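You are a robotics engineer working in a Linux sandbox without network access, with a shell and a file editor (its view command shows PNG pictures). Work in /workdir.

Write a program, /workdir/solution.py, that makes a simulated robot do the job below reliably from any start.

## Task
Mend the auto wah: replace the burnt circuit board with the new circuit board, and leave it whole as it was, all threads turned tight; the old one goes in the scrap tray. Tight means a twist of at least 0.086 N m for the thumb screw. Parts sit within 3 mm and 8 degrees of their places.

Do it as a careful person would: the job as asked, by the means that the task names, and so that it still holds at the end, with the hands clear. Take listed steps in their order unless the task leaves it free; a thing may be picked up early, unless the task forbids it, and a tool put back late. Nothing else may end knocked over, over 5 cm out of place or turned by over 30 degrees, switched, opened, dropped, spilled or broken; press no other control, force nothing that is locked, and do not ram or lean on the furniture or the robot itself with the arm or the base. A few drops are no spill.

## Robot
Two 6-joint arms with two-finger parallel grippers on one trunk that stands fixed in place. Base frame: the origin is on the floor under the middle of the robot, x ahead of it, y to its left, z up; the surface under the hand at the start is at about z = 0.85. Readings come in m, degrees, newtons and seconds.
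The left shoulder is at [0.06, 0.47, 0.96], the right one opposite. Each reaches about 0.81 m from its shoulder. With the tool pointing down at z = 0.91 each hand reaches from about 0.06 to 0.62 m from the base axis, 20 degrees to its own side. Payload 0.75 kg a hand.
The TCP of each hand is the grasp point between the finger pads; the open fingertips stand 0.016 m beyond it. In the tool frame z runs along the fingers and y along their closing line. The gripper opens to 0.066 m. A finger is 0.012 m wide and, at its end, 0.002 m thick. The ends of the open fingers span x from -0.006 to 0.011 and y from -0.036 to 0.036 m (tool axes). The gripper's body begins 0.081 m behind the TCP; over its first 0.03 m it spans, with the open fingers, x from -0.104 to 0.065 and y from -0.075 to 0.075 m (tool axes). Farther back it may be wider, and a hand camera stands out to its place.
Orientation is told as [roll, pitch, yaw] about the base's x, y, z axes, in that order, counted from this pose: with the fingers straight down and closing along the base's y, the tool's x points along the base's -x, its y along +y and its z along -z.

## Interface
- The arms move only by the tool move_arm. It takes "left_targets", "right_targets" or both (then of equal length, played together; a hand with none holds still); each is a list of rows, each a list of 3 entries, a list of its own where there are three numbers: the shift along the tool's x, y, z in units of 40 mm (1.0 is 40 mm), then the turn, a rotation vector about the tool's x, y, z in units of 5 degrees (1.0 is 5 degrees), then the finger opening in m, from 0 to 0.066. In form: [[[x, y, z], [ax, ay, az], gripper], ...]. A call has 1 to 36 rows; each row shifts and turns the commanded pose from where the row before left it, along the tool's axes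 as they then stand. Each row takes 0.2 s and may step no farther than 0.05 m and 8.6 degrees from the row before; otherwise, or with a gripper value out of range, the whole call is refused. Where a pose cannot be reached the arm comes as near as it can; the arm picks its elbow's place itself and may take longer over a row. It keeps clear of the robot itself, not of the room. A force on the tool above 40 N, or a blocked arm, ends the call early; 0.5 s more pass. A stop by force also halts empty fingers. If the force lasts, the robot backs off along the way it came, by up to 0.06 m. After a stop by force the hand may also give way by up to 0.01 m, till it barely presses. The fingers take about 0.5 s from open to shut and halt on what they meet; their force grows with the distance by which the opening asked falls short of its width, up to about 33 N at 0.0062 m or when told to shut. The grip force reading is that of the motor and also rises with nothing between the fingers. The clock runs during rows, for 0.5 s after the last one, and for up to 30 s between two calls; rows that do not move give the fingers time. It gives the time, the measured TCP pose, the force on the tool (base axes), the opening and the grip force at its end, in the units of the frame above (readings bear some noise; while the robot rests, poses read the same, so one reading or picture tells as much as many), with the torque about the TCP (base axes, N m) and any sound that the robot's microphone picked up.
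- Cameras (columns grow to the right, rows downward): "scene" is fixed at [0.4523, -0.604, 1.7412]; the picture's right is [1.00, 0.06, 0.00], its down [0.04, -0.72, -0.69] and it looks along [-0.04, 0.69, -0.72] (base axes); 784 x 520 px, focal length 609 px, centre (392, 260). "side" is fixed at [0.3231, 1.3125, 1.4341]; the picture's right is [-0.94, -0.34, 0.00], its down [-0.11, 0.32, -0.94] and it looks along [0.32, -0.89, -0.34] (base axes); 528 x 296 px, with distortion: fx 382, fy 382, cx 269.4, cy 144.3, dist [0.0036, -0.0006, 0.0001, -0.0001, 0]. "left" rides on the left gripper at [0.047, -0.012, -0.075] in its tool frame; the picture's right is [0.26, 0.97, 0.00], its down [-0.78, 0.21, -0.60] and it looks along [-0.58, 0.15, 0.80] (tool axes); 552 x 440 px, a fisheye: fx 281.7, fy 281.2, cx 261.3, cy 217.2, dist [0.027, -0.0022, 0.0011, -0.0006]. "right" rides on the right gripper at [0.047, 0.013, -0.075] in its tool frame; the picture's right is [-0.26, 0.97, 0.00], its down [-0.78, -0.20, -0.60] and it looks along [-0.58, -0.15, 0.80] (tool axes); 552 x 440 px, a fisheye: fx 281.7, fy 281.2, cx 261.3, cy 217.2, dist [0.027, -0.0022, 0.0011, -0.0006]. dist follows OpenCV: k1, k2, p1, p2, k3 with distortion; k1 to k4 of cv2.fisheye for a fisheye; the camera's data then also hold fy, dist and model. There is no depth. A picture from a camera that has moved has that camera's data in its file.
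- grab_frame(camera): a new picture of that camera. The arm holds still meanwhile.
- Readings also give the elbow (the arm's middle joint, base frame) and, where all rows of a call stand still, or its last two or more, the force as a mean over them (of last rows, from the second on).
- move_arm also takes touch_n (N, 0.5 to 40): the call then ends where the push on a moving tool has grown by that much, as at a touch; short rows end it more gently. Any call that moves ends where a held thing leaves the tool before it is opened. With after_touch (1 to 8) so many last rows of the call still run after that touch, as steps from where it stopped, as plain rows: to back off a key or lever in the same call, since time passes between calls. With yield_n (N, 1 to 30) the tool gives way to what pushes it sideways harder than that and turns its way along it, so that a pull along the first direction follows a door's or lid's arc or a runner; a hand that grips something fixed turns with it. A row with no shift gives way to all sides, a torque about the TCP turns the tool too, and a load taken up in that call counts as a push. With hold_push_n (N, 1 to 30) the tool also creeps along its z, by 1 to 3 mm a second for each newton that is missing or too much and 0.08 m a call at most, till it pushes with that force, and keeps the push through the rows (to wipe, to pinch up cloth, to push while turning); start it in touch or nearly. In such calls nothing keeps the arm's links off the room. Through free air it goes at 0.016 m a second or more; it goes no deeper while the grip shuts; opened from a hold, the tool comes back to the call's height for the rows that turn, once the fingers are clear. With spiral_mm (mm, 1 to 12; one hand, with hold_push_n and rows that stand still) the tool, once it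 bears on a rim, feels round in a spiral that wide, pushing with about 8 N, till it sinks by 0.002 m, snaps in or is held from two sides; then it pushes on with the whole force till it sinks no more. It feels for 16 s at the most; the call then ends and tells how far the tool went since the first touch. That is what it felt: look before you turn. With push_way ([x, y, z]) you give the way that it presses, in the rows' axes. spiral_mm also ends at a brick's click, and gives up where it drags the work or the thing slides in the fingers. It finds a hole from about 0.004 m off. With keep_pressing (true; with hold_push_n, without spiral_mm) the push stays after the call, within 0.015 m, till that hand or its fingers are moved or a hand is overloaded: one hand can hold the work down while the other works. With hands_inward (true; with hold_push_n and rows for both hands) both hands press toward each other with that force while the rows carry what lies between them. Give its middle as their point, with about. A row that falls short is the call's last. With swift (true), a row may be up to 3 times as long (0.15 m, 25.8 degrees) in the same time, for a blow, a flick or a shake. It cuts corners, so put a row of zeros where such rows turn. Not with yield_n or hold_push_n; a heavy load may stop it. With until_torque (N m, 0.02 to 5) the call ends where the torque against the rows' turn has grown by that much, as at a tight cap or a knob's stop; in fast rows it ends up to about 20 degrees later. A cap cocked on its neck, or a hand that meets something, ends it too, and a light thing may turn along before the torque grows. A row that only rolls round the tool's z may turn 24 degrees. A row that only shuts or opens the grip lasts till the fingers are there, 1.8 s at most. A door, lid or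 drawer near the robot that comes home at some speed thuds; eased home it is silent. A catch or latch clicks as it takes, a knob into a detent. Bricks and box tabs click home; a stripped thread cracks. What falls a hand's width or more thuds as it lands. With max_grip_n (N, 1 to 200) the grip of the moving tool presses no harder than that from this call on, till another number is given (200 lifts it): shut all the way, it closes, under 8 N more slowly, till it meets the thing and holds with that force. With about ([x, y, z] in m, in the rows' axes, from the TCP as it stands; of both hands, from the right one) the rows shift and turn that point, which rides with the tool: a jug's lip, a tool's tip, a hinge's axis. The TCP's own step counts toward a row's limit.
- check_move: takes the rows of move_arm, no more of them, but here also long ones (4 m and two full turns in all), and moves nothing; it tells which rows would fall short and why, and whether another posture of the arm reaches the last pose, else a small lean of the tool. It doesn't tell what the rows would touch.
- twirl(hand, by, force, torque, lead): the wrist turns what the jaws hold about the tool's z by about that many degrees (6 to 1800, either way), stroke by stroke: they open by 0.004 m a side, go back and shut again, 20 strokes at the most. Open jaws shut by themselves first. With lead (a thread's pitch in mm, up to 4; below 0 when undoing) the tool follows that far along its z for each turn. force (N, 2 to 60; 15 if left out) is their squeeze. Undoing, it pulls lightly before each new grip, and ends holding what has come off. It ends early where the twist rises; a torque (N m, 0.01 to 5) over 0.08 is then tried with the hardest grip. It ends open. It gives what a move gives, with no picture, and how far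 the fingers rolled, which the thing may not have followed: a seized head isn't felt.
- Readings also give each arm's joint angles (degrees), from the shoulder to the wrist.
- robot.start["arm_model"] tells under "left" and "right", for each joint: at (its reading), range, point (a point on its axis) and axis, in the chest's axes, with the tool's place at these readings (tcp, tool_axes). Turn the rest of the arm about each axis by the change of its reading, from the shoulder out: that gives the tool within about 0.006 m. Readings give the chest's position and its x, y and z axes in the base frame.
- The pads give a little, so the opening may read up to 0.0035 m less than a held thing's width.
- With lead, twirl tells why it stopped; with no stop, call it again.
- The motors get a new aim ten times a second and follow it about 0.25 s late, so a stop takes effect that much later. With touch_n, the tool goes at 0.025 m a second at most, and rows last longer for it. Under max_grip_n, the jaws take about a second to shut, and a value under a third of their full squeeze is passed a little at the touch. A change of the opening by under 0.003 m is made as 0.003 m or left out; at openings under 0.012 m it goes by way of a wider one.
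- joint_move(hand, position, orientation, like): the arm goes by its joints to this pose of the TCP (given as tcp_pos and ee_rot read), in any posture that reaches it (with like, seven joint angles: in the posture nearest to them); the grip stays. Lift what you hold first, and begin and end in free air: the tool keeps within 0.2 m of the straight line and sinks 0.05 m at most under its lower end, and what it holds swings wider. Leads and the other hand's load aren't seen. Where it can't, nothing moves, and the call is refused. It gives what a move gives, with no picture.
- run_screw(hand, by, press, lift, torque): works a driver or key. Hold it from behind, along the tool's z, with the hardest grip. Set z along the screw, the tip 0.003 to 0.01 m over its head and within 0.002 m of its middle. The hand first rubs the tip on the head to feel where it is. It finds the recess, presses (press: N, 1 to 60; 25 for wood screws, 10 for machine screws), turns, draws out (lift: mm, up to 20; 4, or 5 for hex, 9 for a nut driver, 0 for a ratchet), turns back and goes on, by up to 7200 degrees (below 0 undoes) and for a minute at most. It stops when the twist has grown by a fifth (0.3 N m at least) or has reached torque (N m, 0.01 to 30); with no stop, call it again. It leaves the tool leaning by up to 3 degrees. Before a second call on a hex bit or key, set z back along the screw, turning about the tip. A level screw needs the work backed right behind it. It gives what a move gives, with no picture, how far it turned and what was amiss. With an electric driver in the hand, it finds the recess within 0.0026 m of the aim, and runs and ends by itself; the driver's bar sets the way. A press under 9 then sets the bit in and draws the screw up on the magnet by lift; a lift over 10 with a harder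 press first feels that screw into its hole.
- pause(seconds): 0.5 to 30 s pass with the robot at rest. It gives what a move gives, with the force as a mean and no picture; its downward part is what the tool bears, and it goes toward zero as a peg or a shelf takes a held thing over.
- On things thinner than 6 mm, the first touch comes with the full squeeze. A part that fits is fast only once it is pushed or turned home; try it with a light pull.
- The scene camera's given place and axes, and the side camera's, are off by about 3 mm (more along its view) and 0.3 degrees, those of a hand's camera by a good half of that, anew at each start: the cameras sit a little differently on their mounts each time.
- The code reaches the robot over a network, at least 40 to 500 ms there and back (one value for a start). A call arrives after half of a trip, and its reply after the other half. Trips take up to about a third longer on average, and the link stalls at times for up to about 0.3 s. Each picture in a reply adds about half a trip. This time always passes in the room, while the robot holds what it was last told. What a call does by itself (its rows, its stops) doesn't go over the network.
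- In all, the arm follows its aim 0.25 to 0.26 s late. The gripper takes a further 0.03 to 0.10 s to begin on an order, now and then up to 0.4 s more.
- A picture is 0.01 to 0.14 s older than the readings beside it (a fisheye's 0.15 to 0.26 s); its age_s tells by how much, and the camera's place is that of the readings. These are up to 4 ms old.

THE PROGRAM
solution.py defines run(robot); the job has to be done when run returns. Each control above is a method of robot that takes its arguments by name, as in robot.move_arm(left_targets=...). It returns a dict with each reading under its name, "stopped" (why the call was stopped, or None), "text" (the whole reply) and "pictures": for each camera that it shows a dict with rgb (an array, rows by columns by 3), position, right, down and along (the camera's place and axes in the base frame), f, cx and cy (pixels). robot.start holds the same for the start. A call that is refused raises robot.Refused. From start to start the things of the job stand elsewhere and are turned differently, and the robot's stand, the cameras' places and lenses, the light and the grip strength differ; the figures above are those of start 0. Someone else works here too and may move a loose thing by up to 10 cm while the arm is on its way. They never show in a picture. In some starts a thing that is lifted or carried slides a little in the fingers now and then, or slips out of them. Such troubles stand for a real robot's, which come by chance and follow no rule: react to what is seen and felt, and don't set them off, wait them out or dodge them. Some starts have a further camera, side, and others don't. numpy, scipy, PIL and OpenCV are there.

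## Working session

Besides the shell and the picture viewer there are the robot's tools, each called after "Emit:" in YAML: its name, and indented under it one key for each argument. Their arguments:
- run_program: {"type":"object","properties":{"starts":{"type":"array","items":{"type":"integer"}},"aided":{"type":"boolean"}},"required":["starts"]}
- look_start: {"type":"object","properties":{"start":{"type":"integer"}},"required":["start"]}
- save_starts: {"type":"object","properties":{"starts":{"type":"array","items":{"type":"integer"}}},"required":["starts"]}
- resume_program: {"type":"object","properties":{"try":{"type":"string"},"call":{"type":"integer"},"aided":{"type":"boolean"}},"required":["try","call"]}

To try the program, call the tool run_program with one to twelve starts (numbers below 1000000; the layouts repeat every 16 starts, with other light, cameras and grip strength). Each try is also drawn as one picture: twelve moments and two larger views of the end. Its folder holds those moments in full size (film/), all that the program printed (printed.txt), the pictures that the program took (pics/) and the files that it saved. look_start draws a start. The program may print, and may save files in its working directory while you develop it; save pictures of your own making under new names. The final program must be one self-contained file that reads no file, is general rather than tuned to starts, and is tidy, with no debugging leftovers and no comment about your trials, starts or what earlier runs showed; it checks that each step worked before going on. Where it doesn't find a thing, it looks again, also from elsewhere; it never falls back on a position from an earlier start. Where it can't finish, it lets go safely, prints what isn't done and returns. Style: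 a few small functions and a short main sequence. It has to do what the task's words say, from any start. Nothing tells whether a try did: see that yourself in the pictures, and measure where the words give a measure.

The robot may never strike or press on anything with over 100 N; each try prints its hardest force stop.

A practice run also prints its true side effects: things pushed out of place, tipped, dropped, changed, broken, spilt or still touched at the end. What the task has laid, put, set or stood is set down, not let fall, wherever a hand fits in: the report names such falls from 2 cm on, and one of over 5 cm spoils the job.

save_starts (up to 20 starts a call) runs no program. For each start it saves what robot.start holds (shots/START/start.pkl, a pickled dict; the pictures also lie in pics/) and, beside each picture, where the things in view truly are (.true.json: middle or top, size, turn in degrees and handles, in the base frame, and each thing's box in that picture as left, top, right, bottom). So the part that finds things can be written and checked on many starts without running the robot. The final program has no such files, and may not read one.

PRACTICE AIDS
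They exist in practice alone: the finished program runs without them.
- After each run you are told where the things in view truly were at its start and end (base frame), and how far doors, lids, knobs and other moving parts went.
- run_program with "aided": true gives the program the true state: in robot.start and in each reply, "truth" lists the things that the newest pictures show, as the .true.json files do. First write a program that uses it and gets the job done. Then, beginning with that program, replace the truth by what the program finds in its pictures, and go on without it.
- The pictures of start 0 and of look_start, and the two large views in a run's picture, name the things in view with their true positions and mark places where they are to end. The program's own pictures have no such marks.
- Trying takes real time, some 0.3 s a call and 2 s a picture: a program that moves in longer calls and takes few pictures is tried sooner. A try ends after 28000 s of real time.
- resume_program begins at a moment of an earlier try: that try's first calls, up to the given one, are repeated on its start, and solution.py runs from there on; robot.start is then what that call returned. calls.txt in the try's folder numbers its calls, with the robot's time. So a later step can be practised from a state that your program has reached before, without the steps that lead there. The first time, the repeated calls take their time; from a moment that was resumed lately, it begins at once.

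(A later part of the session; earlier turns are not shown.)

```bash
cd /workdir; cut -c1-250 runs/024_start5/log.txt | sed -e 's/tool \[[^]]*\]//' | head -100; head -20 runs/024_start9/log.txt | cut -c1-250
```

```text
   mount left [ 0.0474 -0.0122 -0.0777] 0.9558823529411765
   mount right [ 0.0461  0.0107 -0.0727] 0.9411764705882353
   search pedal [(0.96, [0.414, 0.021, 0.908], 0), (0.96, [0.414, 0.021, 0.908], -180), (0.28, [0.441, 0.024, 0.908], -151), (0.29, [0.44, 0.032, 0.908], 30)]
   search new board [(0.94, [0.359, -0.144, 0.85], 165), (0.56, [0.359, -0.143, 0.85], -14), (0.29, [0.342, -0.145, 0.85], -150), (0.2, [0.342, -0.187, 0.85], -25)]
   search scrap tray [(0.9, [0.509, -0.182, 0.85], 9), (0.9, [0.509, -0.182, 0.85], -171), (0.93, [0.507, -0.165, 0.85], 9), (0.93, [0.507, -0.165, 0.85], -171)]
   LOOK 1 #7 left [ 0.1  0.1  0.7 -0.4  0.4  3.3] plate 0.89 [0.0, 0.0, 0.0] [0.0, 0.0, 0.0] | case 1.00 [411.5, 19.7, 908.0] [0.0, 0.0, 0.2]
   LOOK 2 #11 right [-3.7  8.3  0.7  1.5 -2.7  1.2] plate 0.99 [0.0, 0.0, 0.0] [0.0, 0.0, 0.0] | case 1.00 [411.5, 19.7, 908.0] [0.0, 0.0, 0.2]
=== STEP undo the first screw #11 t=20
   LOOK 3 #15 left [ 0.5 -0.6  1.2 -0.1  0.2  3.3] screw 1.00 [0.0, 51.0, 2.5] [0.0, 0.0, 0.0] | plate 0.91 [0.0, 0.0, 0.0] [0.0, 0.0, 0.0]
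   miss [ 0.1 -0.4 -2.8  0.1 -0.   0.3] bias [ 0.  -0.1 -1.4  0.  -0.   0.1] 
   LOOK 4 #18 left [ 0.5 -0.4  0.9 -0.   0.2  3.4] screw 1.00 [0.0, 51.0, 2.3] [0.0, 0.0, 0.0] | plate 0.99 [0.0, 0.0, 0.0] [0.0, 0.0, 0.0]
   miss [ 0.4 -1.4  4.1  0.1  0.2 -0. ] bias [ 0.2 -0.7  1.   0.   0.1  0.1] 
   LOOK 5 #22 left [ 0.5 -0.3  1.1  0.1  0.2  3.4] screw 0.75 [0.0, 51.0, 2.7] [0.0, 0.0, 0.0] | plate 0.94 [0.0, 0.0, 0.0] [0.0, 0.0, 0.0]
   glide 0.4,-1.6,-5.9/0.0 -0.2,-1.2,-3.5/0.6 -0.2,-1.0,0.7/-0.6 rot [-0.3 -0.1  0. ]
#25 gripped left t=42.5  [-0.4, -0.2, 146.8] F [-10.3, 11.8, -0.6] T [-0.28, -0.18, -0.01] gap 0.0144 33.1 
#26 turned -0.3 left t=46.2  [-0.3, -0.2, 115.6] F [1.6, -0.7, 7.6] T [-0.2, -0.1, -0.02] gap 0.0144 33.1 
   LOOK 6 #30 left [-0.  -0.9  1.2  0.2  0.2  3.6] screw 0.91 [0.0, 51.0, 3.4] [0.0, 0.0, 0.0] | plate 0.93 [0.0, 0.0, 0.0] [0.0, 0.0, 0.0]
   glide 1.2,0.4,-8.3/0.0 0.6,0.7,-8.2/2.9 -0.7,1.8,-8.0/5.7 0.1,-0.1,-2.0/2.7 0.2,-0.3,-0.3/3.0 rot [-0.4 -0.1 -0. ]
#35 gripped left t=58.4  [-0.2, 0.0, 145.8] F [7.2, -9.9, 6.6] T [0.23, 0.26, 0.05] gap 0.0144 32.8 
#36 turned 0.4 left t=62.1  [-0.4, 0.1, 115.8] F [-3.0, 3.5, 0.6] T [-0.08, -0.23, -0.05] gap 0.0144 33.2 
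   LOOK 7 #40 left [-0.1 -1.2  1.2  0.2  0.3  3.4] screw 0.88 [0.0, 51.0, 4.1] [0.0, 0.0, 0.0] | plate 0.96 [0.0, 0.0, 0.0] [0.0, 0.0, 0.0]
   glide 0.4,0.9,-9.8/0.0 0.3,0.3,-7.3/0.5 -0.2,0.5,-5.0/1.2 0.2,-0.4,-1.2/0.4 -0.2,-0.8,-1.1/1.5 -0.9,-0.4,-1.2/2.7 -0.8,-0.4,0.0/2.7 rot [0.  0.2 0.1]
#47 gripped left t=76.2  [-0.1, 0.6, 145.9] F [9.1, -10.3, 7.4] T [0.2, 0.29, 0.03] gap 0.0144 32.6 
#48 turned 1.1 left t=80.0  [-0.5, 0.5, 116.1] F [9.7, -11.1, 6.1] T [0.26, 0.11, -0.05] gap 0.0144 32.9 
   LOOK 8 #52 left [ 0.3 -0.9  1.3  0.2  0.3  3.3] screw 0.84 [0.0, 51.0, 4.7] [0.0, 0.0, 0.0] | plate 0.95 [0.0, 0.0, 0.0] [0.0, 0.0, 0.0]
   glide -0.7,0.8,-10.2/0.0 0.3,-0.2,-5.0/-2.2 0.1,-0.1,-2.2/-2.0 0.6,-0.7,0.3/-2.3 rot [-0.2  0.3  0.1]
#56 gripped left t=91.3  [-0.2, 0.7, 146.1] F [10.9, -12.6, 5.0] T [0.35, 0.08, 0.01] gap 0.0144 32.7 
#57 turned 1.7 left t=95.1  [-0.5, 0.3, 115.9] F [4.9, -1.6, 1.9] T [0.28, 0.06, -0.05] gap 0.0144 33.4 
   LOOK 9 #61 left [ 0.9 -1.   1.4  0.2  0.3  3.4] screw 0.88 [0.0, 51.0, 5.4] [0.0, 0.0, 0.0] | plate 0.97 [0.0, 0.0, 0.0] [0.0, 0.0, 0.0]
   glide 0.2,0.7,-12.0/0.0 0.7,0.2,-7.9/-1.1 0.8,0.1,-4.5/-1.5 0.2,-0.1,-3.1/0.1 0.2,-0.1,-0.7/0.7 rot [0.1 0.4 0.1]
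#66 gripped left t=107.3  [-0.1, 0.8, 146.0] F [9.7, -11.3, 6.3] T [0.19, 0.29, 0.01] gap 0.0144 32.8 
#67 turned 2.4 left t=111.0  [-0.5, 0.6, 115.3] F [-9.7, 10.8, 0.1] T [-0.2, -0.26, -0.02] gap 0.0144 33.5 
   LOOK 10 #71 left [ 0.7 -1.   1.3  0.2  0.3  3.4] screw 0.88 [0.0, 51.0, 5.9] [0.0, 0.0, 0.0] | plate 0.96 [0.0, 0.0, 0.0] [0.0, 0.0, 0.0]
   glide 0.9,0.5,-11.2/0.0 0.5,0.5,-9.3/1.1 0.0,0.3,-7.0/1.8 0.0,0.4,-4.2/2.0 0.1,-0.0,-1.2/2.0 0.3,-0.0,0.0/2.0 rot [0.2 0.7 0.1]
#77 gripped left t=123.9  [-0.1, 1.0, 145.9] F [4.5, -5.4, 2.9] T [0.28, 0.04, -0.01] gap 0.0144 33.1 
#78 turned 2.9 left t=127.6  [-0.5, 1.0, 115.7] F [6.1, -7.3, 5.7] T [0.18, -0.12, -0.03] gap 0.0144 32.4 
   LOOK 11 #82 left [ 0.9 -1.   1.4  0.1  0.3  3.4] screw 0.81 [0.0, 51.0, 6.7] [0.0, 0.0, 0.0] | plate 0.93 [0.0, 0.0, 0.0] [0.0, 0.0, 0.0]
   glide 0.5,-0.6,-6.3/0.0 0.1,-0.3,-5.7/2.4 -0.2,0.6,-4.6/4.3 0.4,-0.2,0.3/2.4 rot [0.5 0.7 0. ]
#86 gripped left t=139.0  [0.1, 1.2, 146.5] F [0.4, -1.3, -0.8] T [-0.03, 0.07, 0.03] gap 0.0144 33.0 
#87 turned 3.7 left t=142.7  [-0.4, 1.1, 115.4] F [7.8, -9.0, 3.8] T [0.16, 0.17, 0.0] gap 0.0144 32.7 
   LOOK 12 #91 left [ 0.8 -0.8  1.7  0.2  0.3  3.4] screw 0.88 [0.0, 51.0, 6.5] [0.0, 0.0, 0.0] | plate 0.96 [0.0, 0.0, 0.0] [0.0, 0.0, 0.0]
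   glide 0.1,-0.4,-9.6/0.0 0.5,-0.5,-6.7/0.1 -0.0,-0.1,-6.5/2.9 -0.3,0.2,-3.6/3.0 -0.3,0.3,-2.1/4.5 0.5,-0.7,1.6/2.9 rot [0.7 0.7 0.1]
#97 gripped left t=155.9  [0.3, 1.3, 146.1] F [8.2, -10.1, 6.0] T [0.16, 0.24, 0.0] gap 0.0144 32.5 
#98 turned 3.5 left t=159.6  [-0.5, 1.3, 115.7] F [0.4, -0.1, 1.4] T [0.21, 0.05, -0.03] gap 0.0144 33.0 
=== STEP put the first screw in the rack #99 t=161
   PLAN thumb screw left yaw 0 lean 0 to screw rack [0.    0.022 0.   ] 0 cost 0.01
   miss [-0.3 -0.   2.2 -0.4 -0.3  0. ] bias [ 0.1 -0.7  2.  -0.1 -0.   0.1] 
   miss [-0.6  0.7 -0.3  0.1  0.2 -0. ] bias [-0.1 -0.5  1.9 -0.1  0.1  0.1] 
   LOOK 13 #104 left [ 0.6 -1.1  1.2 -0.1  0.2  3.5] screw 0.94 [0.0, 51.0, 6.6] [0.0, 0.0, 0.0] | plate 0.90 [0.0, 0.0, 0.0] [0.0, 0.0, 0.0]
   miss [ 1.  -0.7 -1.1  0.1  0.3  0.1] bias [ 0.3 -0.7  1.5 -0.   0.1  0.1] 
   miss [-0.1 -0.9  0.6 -0.3  0.2  0.1] bias [ 0.3 -1.   1.7 -0.1  0.1  0.2] 
   LOOK 14 #108 left [ 0.7 -1.2  1.  -0.2  0.2  3.5] screw 1.00 [0.0, 51.0, 6.4] [0.0, 0.0, 0.0] | plate 0.99 [0.0, 0.0, 0.0] [0.0, 0.0, 0.0]
   glide -0.2,-1.3,-8.6/0.0 -0.0,-0.7,-5.2/-0.4 0.8,0.2,-2.2/-0.4 0.1,0.9,-0.5/0.1 rot [-0.3  0.2  0.1]
   LOOK 15 #113 left [ 0.8 -0.7  0.8 -0.2  0.2  3.4] screw 0.88 [0.0, 51.0, 6.3] [0.0, 0.0, 0.0] | plate 1.00 [0.0, 0.0, 0.0] [0.0, 0.0, 0.0]
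   glide! 0.0,0.7,-11.8/0.0 -0.1,0.6,-9.0/0.2 0.5,0.1,-4.9/-0.9 0.3,-0.0,-2.3/-0.5 0.3,-0.1,-1.0/0.5 0.0,-0.1,-0.7/1.2 rot [-0.3  0.2  0.2]
#119 gripped left t=183.8  [0.5, -0.4, -3.4] F [0.4, -0.5, 4.5] T [0.11, 0.13, 0.02] gap 0.0144 33.0 
   miss [-0.3  0.3  0.4 -0.2 -0.3  0.1] bias [ 0.2 -0.9  1.8 -0.1  0.   0.2] 
   miss [0.3 0.  1.  0.  0.  0. ] bias [ 0.3 -0.9  2.2 -0.1  0.   0.2] 
   SHOT 16 #124 left
   load screw 1.00 [-2.1, 0.2, -20.0] [-0.4, 0.2, 0.2] [1.0]
   miss [ 0.9  0.5 -1.4  0.3  0.4 -0.1] bias [ 0.6 -0.8  1.6 -0.   0.2  0.2] 
   load screw 1.00 [-2.1, 0.1, -20.1] [-0.3, 0.2, 0.2] [1.0]
   LOOK 17 #127 left [ 0.9 -1.5  0.7 -0.1  0.2  3.3] rack 1.00 [-74.9, -0.6, -41.5] [0.0, 0.0, -0.1] | plate 0.90 [0.0, 0.0, 0.0] [0.0, 0.0, 0.0]
   miss [ 0.4 -0.8  1.8 -0.5  0.2  0. ] bias [ 0.7 -1.1  2.4 -0.1  0.1  0.2] 
   load screw 0.93 [-2.1, 0.2, -20.0] [-0.4, 0.2, 0.2] [0.93]
   LOOK 18 #130 left [ 1.  -1.5  0.9 -0.1  0.1  3.4] rack 1.00 [-74.8, -0.7, -41.5] [0.0, 0.0, -0.0] | plate 0.54 [0.0, 0.0, 0.0] [0.0, 0.0, 0.0]
   glide 0.2,-0.8,-10.0/0.0 -0.4,0.3,-10.7/3.7 -1.3,1.5,-10.2/6.2 -0.6,0.8,-6.1/5.1 -0.0,-0.6,-1.5/3.5 -0.0,-0.6,-1.6/5.1 0.1,-0.2,-1.7/6.8 -0.2,0.4,-1.1/7.9 0.1,0.1,-0.2/8.1 rot [ 0.3  1.  -0.1]
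   load screw 1.00 [-2.1, 0.1, -20.0] [-0.4, 0.2, 0.2] [1.0]
   LOOK 19 #140 left [ 0.9 -1.6  0.6 -0.1  0.1  3.4] rack 0.93 [-74.9, -0.8, -41.5] [0.0, 0.0, 0.2] | plate 0.96 [0.0, 0.0, 0.0] [0.0, 0.0, 0.0]
   glide 0.1,-0.0,-7.9/0.0 -0.3,0.5,-6.8/1.9 -0.2,0.5,-4.7/2.8 0.7,-0.8,-0.4/1.5 rot [0.5 1.1 0.1]
   glide! 0.7,-0.8,-6.9/0.0 0.8,-0.9,-6.4/1.2 0.5,-0.4,-6.4/3.0 0.2,-0.0,-6.2/4.6 rot [0.8 1.3 0.1]
   CAUGHT thumb screw [0. 0.] [-0.2  0.  14.7 -0.8 -1.3 -0.1]
   TRUE thumb screw [0.334, 0.042, 0.881] 30.0 1 [0.87, 0.892]
   TRUE thumb screw [0.409, -0.03, 0.91] -90.0 0 [0.899, 0.92]
   TRUE wah pedal case [0.409, 0.021, 0.883] -90.0 0 [0.858, 0.908]
   miss [ 0.4 -0.8  2.6 -0.5 -0.3 -0.1] bias [ 0.8 -1.3  3.6 -0.3  0.   0.1] 
   miss [-0.9  0.9  0.5  0.   0.   0. ] bias [ 0.5 -0.9  3.7 -0.3  0.   0.1] 
   miss [ 0.1 -0.5 -3.   0.6  0.2  0.1] bias [ 0.6 -1.2  2.2 -0.1  0.1  0.2] 
   load screw 0.93 [-2.1, 0.2, -20.0] [-0.4, 0.2, 0.2] [0.93]
   LOOK 20 #152 left [ 0.8 -1.7  0.8 -0.1  0.1  3.6] rack 1.00 [-74.8, -0.9, -41.5] [0.0, 0.0, 0.2] | plate 0.69 [0.0, 0.0, 0.0] [0.0, 0.0, 0.0]
   glide 0.4,-0.5,-13.3/0.0 0.5,-0.7,-10.7/0.4 -0.1,-0.0,-6.4/-0.9 -0.5,-0.0,-4.1/-0.2 -0.9,1.0,-1.3/0.0 0.1,-0.9,2.3/-2.3 rot [ 0.3 -0.  -0.1]
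   load screw 0.93 [-2.1, 0.2, -20.0] [-0.4, 0.2, 0.2] [0.93]
   LOOK 21 #159 left [ 1.4 -1.   0.1 -0.1  0.4  3.8] rack 1.00 [-74.7, -0.4, -41.5] [0.0, 0.0, 0.5] | plate 0.71 [0.0, 0.0, 0.0] [0.0, 0.0, 0.0]
   glide -0.4,-1.0,-4.7/0.0 -0.1,-1.4,-2.8/1.1 0.1,0.1,-1.6/2.7 -0.1,0.6,0.3/2.4 rot [ 0.6 -0.1  0.1]
   glide! -0.1,0.6,-6.2/0.0 -0.4,1.0,-4.0/-0.4 0.4,0.2,-2.0/-0.6 0.4,0.2,-0.1/-0.7 rot [ 0.5 -0.2  0.1]
   glide! 0.0,0.0,-20.0/0.0 -0.3,-0.5,-18.6/0.4 -0.4,-0.4,-16.0/-0.4 -0.4,-0.1,-15.3/0.7 -0.3,-0.4,-13.1/0.3 -0.2,-0.3,-10.4/-0.6 -0.3,0.1,-10.1/0.9 -0.5,-0.2,-9.4/2.0 -0.6,-0.1,-9.3/3.7 rot [ 0.1  0.1 -0.1]
   load screw 0.87 [-2.2, 0.2, -20.0] [-0.4, 0.1, 0.2] [0.87]
   LOOK 22 #175 left [ 1.5 -1.7  0.2 -0.1  0.4  3.6] rack 1.00 [-74.7, -0.4, -41.5] [0.0, 0.0, 0.5] | plate 1.00 [0.0, 0.0, 0.0] [0.0, 0.0, 0.0]
   DOWN at [ 0.3 -0.6 -1.9 -0.6  0.  -0.1] True
   miss [ 0.4 -0.7  2.4 -0.5 -0.3  0. ] bias [ 0.6 -1.3  3.3 -0.3 -0.   0.2] 
   miss [ 0.7 -0.7  2.7  0.  -0.1  0. ] bias [ 0.9 -1.6  4.6 -0.3 -0.1  0.2] 
   LOOK 23 #180 left [ 1.3 -1.4  0.6  0.1 -0.1  3.5] screw 0.84 [0.0, 21.5, -1.5] [-0.4, 0.0, -0.2] | rack 1.00 [-74.8, -0.4, -41.5] [0.0, 0.0, 0.5] | plate 0.93 [0.0, 0.0, 0.0] [0.0, 0.0, 0.0]
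   TRUE thumb screw [0.334, 0.042, 0.865] 30.0 0 [0.854, 0.876]
   TRUE thumb screw [0.409, -0.03, 0.91] -90.0 0 [0.899, 0.92]
   TRUE wah pedal case [0.409, 0.021, 0.883] -90.0 0 [0.858, 0.908]
=== STEP undo the second screw #181 t=245
   miss [-0.3 -0.1  0.5  0.   0.   0. ] bias [ 0.8 -1.6  4.7 -0.3 -0.1  0.2] 
   miss [-0.4  0.5 -0.4 -0.1 -0.  -0. ] bias [ 0.7 -1.4  4.6 -0.3 -0.1  0.2] 
   TRUE new circuit board [0.354, -0.148, 0.859] 75.0 0 [0.85, 0.868]
   TRUE back plate [0.409, 0.021, 0.912] -90.0 0 [0.905, 0.919]
   mount left [ 0.0469 -0.0132 -0.0753] 0.9705882352941176
   mount right [ 0.046   0.0133 -0.0775] 0.9852941176470589
   search pedal [(0.96, [0.357, 0.163, 0.908], 180), (0.96, [0.357, 0.163, 0.908], 0), (0.96, [0.357, 0.17, 0.908], 0), (0.96, [0.357, 0.17, 0.908], 180)]
   search new board [(0.78, [0.281, -0.011, 0.85], -2), (0.33, [0.279, -0.031, 0.85], -2), (0.17, [0.276, 0.04, 0.85], -170), (0.35, [0.282, 0.016, 0.85], 178)]
   search scrap tray [(0.94, [0.42, -0.018, 0.85], 175), (0.94, [0.42, -0.018, 0.85], -5), (0.41, [0.414, -0.059, 0.85], -5), (0.41, [0.414, -0.059, 0.85], 175)]
   LOOK 1 #7 left [-0.4 -0.5 -1.  -2.  -0.1  4.1] plate 0.59 [0.0, 0.0, 0.0] [0.0, 0.0, 0.0] | case 0.97 [368.4, 176.9, 908.0] [0.0, 0.0, -0.2]
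!!! TROUBLE the pedal was not recognised from close by #7 t=12
   TRUE new circuit board [0.284, -0.008, 0.859] -92.0 0 [0.85, 0.868]
   TRUE back plate [0.36, 0.17, 0.912] -90.0 0 [0.905, 0.919]
   TRUE thumb screw [0.36, 0.221, 0.91] -90.0 0 [0.899, 0.92]
   TRUE thumb screw [0.36, 0.119, 0.91] -90.0 0 [0.899, 0.92]
   TRUE wah pedal case [0.36, 0.17, 0.883] -90.0 0 [0.858, 0.908]
   TRUE scrap tray [0.422, -0.024, 0.864] -95.0 0 [0.85, 0.878]
   search pedal [(0.31, [0.576, 0.227, 0.908], -162), (0.33, [0.565, 0.267, 0.908], -119), (0.26, [0.57, 0.228, 0.908], 19), (0.44, [0.606, -0.175, 0.908], 0)]
   SHOT 2 #12 left
   search pedal [(0.91, [0.363, 0.17, 0.908], 3), (0.91, [0.363, 0.17, 0.908], -177), (0.26, [0.363, 0.074, 0.908], 173), (0.26, [0.364, 0.075, 0.908], -7)]
   search new board [(0.67, [0.281, -0.011, 0.85], -2), (0.19, [0.311, 0.007, 0.85], 86), (0.34, [0.281, -0.035, 0.85], -3), (0.3, [0.308, -0.007, 0.85], 86)]
   search scrap tray [(0.94, [0.419, -0.018, 0.85], 175), (0.94, [0.419, -0.018, 0.85], -5), (0.42, [0.414, -0.058, 0.85], 175), (0.42, [0.414, -0.058, 0.85], -5)]
   LOOK 3 #17 left [-0.6 -0.7  0.9 -2.8  0.   6.7] plate 0.67 [0.0, 0.0, 0.0] [0.0, 0.0, 0.0] | case 0.97 [367.4, 175.8, 908.0] [0.0, 0.0, 2.5]
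=== STEP undo the first screw #17 t=26
```

```bash
cd /workdir && python3 dev/show.py 024_start9 1,3,4 1.3 3; grep -E "CAUGHT|DOWN|glide!" runs/024_start9/log.txt runs/024_start13/log.txt | cut -c1-250
```

```text
runs/024_start9/log.txt:   glide! 0.1,-1.1,-10.4/0.0 -0.7,-0.4,-7.9/0.5 -0.3,-0.9,-5.1/0.7 -0.5,-0.2,-2.9/1.5 0.4,0.3,0.8/0.7 rot [ 0.3 -0.4 -0. ]
runs/024_start9/log.txt:   glide! -0.3,-0.0,-7.1/0.0 -0.1,-0.2,-5.1/-0.2 -0.2,-0.0,-3.0/-0.5 -0.6,0.6,-1.1/-0.6 -0.1,-0.1,0.3/-0.9 rot [ 0.3 -0.2 -0.1]
runs/024_start9/log.txt:   glide! 0.0,0.0,-20.0/0.0 0.4,-0.5,-18.8/0.5 0.4,-0.3,-17.1/0.6 0.3,0.1,-15.4/0.7 0.4,0.0,-13.8/0.9 0.0,-0.1,-11.7/0.6 -0.3,0.2,-10.1/0.8 -0.5,0.6,-10.1/2.6 -0.6,0.6,-10.0/4.3 rot [-0.1  0.4  0.2]
runs/024_start9/log.txt:   DOWN at [ 0.3 -0.3 -1.8 -0.4  9.7  0. ] False
runs/024_start9/log.txt:   CAUGHT thumb screw [0. 0.] [ 0.3 -0.3 -1.8 -0.4  9.7  0. ]
runs/024_start9/log.txt:   glide! -0.1,-0.2,-6.3/0.0 -0.3,0.1,-5.0/0.5 0.1,-0.3,-3.0/0.3 0.2,-0.9,-1.0/0.1 0.6,-0.4,-0.5/0.6 rot [ 0.9  1.6 -0.1]
runs/024_start9/log.txt:   glide! 0.0,0.0,-20.0/0.0 0.1,0.3,-19.9/1.7 1.5,0.8,-16.2/-0.2 1.3,0.7,-13.6/-1.0 1.3,0.7,-12.1/-0.7 1.3,0.4,-10.6/-0.4 1.2,0.6,-10.2/1.0 0.2,0.7,-9.6/2.2 0.1,0.8,-9.6/4.0 rot [ 0.4 -0.1  0.1]
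runs/024_start9/log.txt:   DOWN at [-0.3 -0.2 -0.8 -1.3 -1.5  0.1] True
runs/024_start13/log.txt:   glide! 0.1,-0.8,-10.3/0.0 -0.6,-0.1,-10.0/2.7 0.0,-0.3,-5.8/1.5 -0.4,0.3,-4.8/3.5 -0.4,0.0,-1.7/3.4 -0.3,0.1,-0.9/4.3 0.4,-0.8,2.9/1.4 rot [ 0.   0.1 -0.3]
runs/024_start13/log.txt:   glide! -0.5,-0.5,-6.5/0.0 -0.6,-0.8,-4.2/-0.5 -0.5,-0.9,-1.5/-1.4 -0.1,-0.2,0.4/-1.8 rot [ 0.3 -0.3 -0.4]
runs/024_start13/log.txt:   glide! 0.0,0.0,-20.0/0.0 -0.3,0.9,-19.7/1.4 -0.2,1.0,-18.0/1.5 0.4,-0.1,-15.3/0.6 0.2,0.2,-14.3/1.4 0.2,0.2,-13.7/2.6 0.2,0.3,-13.7/4.4 rot [0.3 0.3 0.2]
runs/024_start13/log.txt:   DOWN at [-0.   0.1  1.4 -0.5 -0.1  0.3] True
```

View /workdir/dev/c.png

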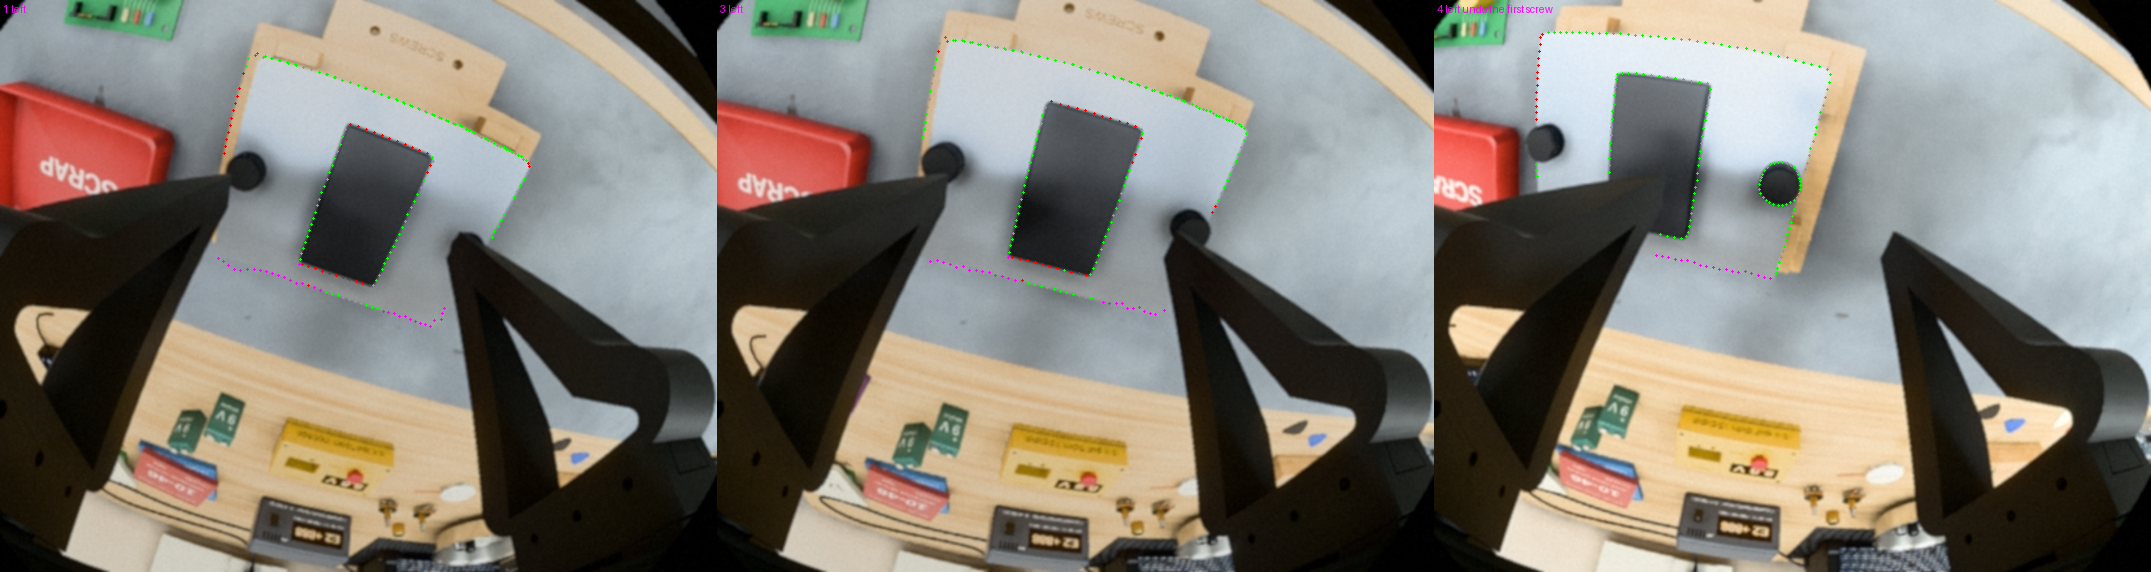

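```bash
cd /workdir && awk '/=== STEP put the first/{f=1} f' runs/024_start9/log.txt | grep -vE "^   miss|TRUE (wah|new|back|scrap)" | cut -c1-220 | sed -n 7,45p
```

```text
   glide! 0.1,-1.1,-10.4/0.0 -0.7,-0.4,-7.9/0.5 -0.3,-0.9,-5.1/0.7 -0.5,-0.2,-2.9/1.5 0.4,0.3,0.8/0.7 rot [ 0.3 -0.4 -0. ]
#140 gripped left t=225.9 tool [0.3667 0.2264 0.9333] [5.2, -2.2, -5.1] F [3.5, -3.4, 8.2] T [0.14, 0.14, 0.03] gap 0.0143 32.8 
   SHOT 17 #145 left
   load screw 1.00 [-1.2, 0.0, -18.3] [0.4, -0.3, 0.1] [1.0]
   load screw 0.92 [-1.2, 0.0, -18.2] [0.4, -0.3, 0.1] [0.92]
   LOOK 18 #148 left [-0.9 -0.7  1.3 -5.6  2.9  7.4] rack 1.00 [-75.1, 0.3, -41.5] [0.0, 0.0, -0.2] | plate 0.93 [0.0, 0.0, 0.0] [0.0, 0.0, 0.0]
   glide 0.5,1.0,-10.8/0.0 -0.5,0.2,-7.9/0.1 0.2,0.7,-5.1/0.3 0.3,0.8,-2.1/0.3 0.5,-0.4,-0.2/0.5 rot [ 0.2 -0.1  0.1]
   load screw 0.92 [-1.3, -0.1, -18.3] [0.4, -0.3, 0.1] [0.92]
   LOOK 19 #154 left [-0.7 -0.8  1.1 -5.6  3.   7.7] rack 0.96 [-75.2, 0.3, -41.5] [0.0, 0.0, -0.3] | plate 0.92 [0.0, 0.0, 0.0] [0.0, 0.0, 0.0]
   glide 0.1,-0.8,-7.3/0.0 -0.2,-0.1,-5.1/0.8 -0.7,0.4,-1.7/0.4 -0.3,-0.0,-0.6/1.0 rot [ 0.3 -0.2 -0.1]
   glide! -0.3,-0.0,-7.1/0.0 -0.1,-0.2,-5.1/-0.2 -0.2,-0.0,-3.0/-0.5 -0.6,0.6,-1.1/-0.6 -0.1,-0.1,0.3/-0.9 rot [ 0.3 -0.2 -0.1]
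   glide! 0.0,0.0,-20.0/0.0 0.4,-0.5,-18.8/0.5 0.4,-0.3,-17.1/0.6 0.3,0.1,-15.4/0.7 0.4,0.0,-13.8/0.9 0.0,-0.1,-11.7/0.6 -0.3,0.2,-10.1/0.8 -0.5,0.6,-10.1/2.6 -0.6,0.6,-10.0/4.3 rot [-0.1  0.4  0.2]
   load screw 0.83 [-1.9, 0.1, -18.3] [0.6, 9.6, 0.1] [0.77, 0.77, 0.83]
   LOOK 20 #171 left [-0.5 -0.5  1.6 -5.6  3.   7.9] rack 1.00 [-75.6, 0.5, -41.5] [0.0, 0.0, -0.3] | plate 0.96 [0.0, 0.0, 0.0] [0.0, 0.0, 0.0]
   DOWN at [ 0.3 -0.3 -1.8 -0.4  9.7  0. ] False
   CAUGHT thumb screw [0. 0.] [ 0.3 -0.3 -1.8 -0.4  9.7  0. ]
   TRUE thumb screw [0.286, 0.192, 0.865] 29.0 0 [0.854, 0.876]
   TRUE thumb screw [0.36, 0.12, 0.91] -90.0 0 [0.899, 0.92]
   load screw 1.00 [-1.8, 0.1, -18.3] [0.6, 9.6, 0.1] [1.0]
   LOOK 21 #178 left [-1.9  0.8 -1.  -5.6  3.2  8. ] rack 1.00 [-74.6, -0.8, -41.5] [0.0, 0.0, 0.2] | plate 0.97 [0.0, 0.0, 0.0] [0.0, 0.0, 0.0]
   load screw 1.00 [-1.8, 0.1, -18.3] [0.6, 9.6, 0.1] [1.0]
   LOOK 22 #181 left [-1.9  0.7 -0.6 -5.6  3.3  8. ] rack 1.00 [-74.7, -1.1, -41.5] [0.0, 0.0, 0.4] | plate 0.96 [0.0, 0.0, 0.0] [0.0, 0.0, 0.0]
   glide -1.1,-0.4,-11.9/0.0 -2.3,0.9,-12.2/3.3 -2.7,2.3,-11.7/5.8 -1.7,1.3,-8.9/6.0 -1.3,0.2,-6.9/7.0 -0.9,0.7,-5.5/8.6 0.3,0.2,-3.2/9.3 0.0,0.5,-1.3/10.3 0.0,0.8,-0.4/10.7 rot [0.9 1.7 0.1]
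   load screw 1.00 [-1.8, 0.1, -18.4] [0.6, 9.7, 0.1] [1.0]
   LOOK 23 #191 left [-1.7  1.4 -0.7 -5.6  3.4  8.2] rack 1.00 [-74.8, -1.0, -41.5] [0.0, 0.0, 0.5] | plate 0.73 [0.0, 0.0, 0.0] [0.0, 0.0, 0.0]
   glide -0.1,-0.1,-7.8/0.0 0.0,-0.1,-4.6/-0.2 -0.0,-0.1,-1.1/-0.7 -0.1,-0.2,0.2/-0.9 rot [ 0.9  1.5 -0.1]
   glide! -0.1,-0.2,-6.3/0.0 -0.3,0.1,-5.0/0.5 0.1,-0.3,-3.0/0.3 0.2,-0.9,-1.0/0.1 0.6,-0.4,-0.5/0.6 rot [ 0.9  1.6 -0.1]
   glide! 0.0,0.0,-20.0/0.0 0.1,0.3,-19.9/1.7 1.5,0.8,-16.2/-0.2 1.3,0.7,-13.6/-1.0 1.3,0.7,-12.1/-0.7 1.3,0.4,-10.6/-0.4 1.2,0.6,-10.2/1.0 0.2,0.7,-9.6/2.2 0.1,0.8,-9.6/4.0 rot [ 0.4 -0.1  0.1]
   load screw 1.00 [-2.0, 0.2, -18.3] [0.6, 9.6, 0.1] [1.0]
   LOOK 24 #208 left [-1.2  1.8 -0.1 -5.6  3.4  8.4] rack 1.00 [-75.0, -0.8, -41.5] [0.0, 0.0, 0.4] | plate 1.00 [0.0, 0.0, 0.0] [0.0, 0.0, 0.0]
   DOWN at [-0.3 -0.2 -0.8 -1.3 -1.5  0.1] True
   LOOK 25 #213 left [-1.5  0.8  0.4 -5.   3.8  8.2] screw 0.94 [-0.8, 21.5, 0.0] [-0.2, -0.1, 0.3] | rack 1.00 [-75.4, -0.6, -41.5] [0.0, 0.0, 0.5] | plate 0.94 [0.0, 0.0, 0.0] [0.0, 0.0, 0.0]
   TRUE thumb screw [0.284, 0.192, 0.865] 30.0 0 [0.854, 0.876]
   TRUE thumb screw [0.36, 0.12, 0.91] -90.0 0 [0.899, 0.92]
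=== STEP undo the second screw #214 t=316
   TRUE thumb screw [0.284, 0.192, 0.865] 30.0 0 [0.854, 0.876]
   TRUE thumb screw [0.36, 0.12, 0.91] -90.0 0 [0.899, 0.92]
```

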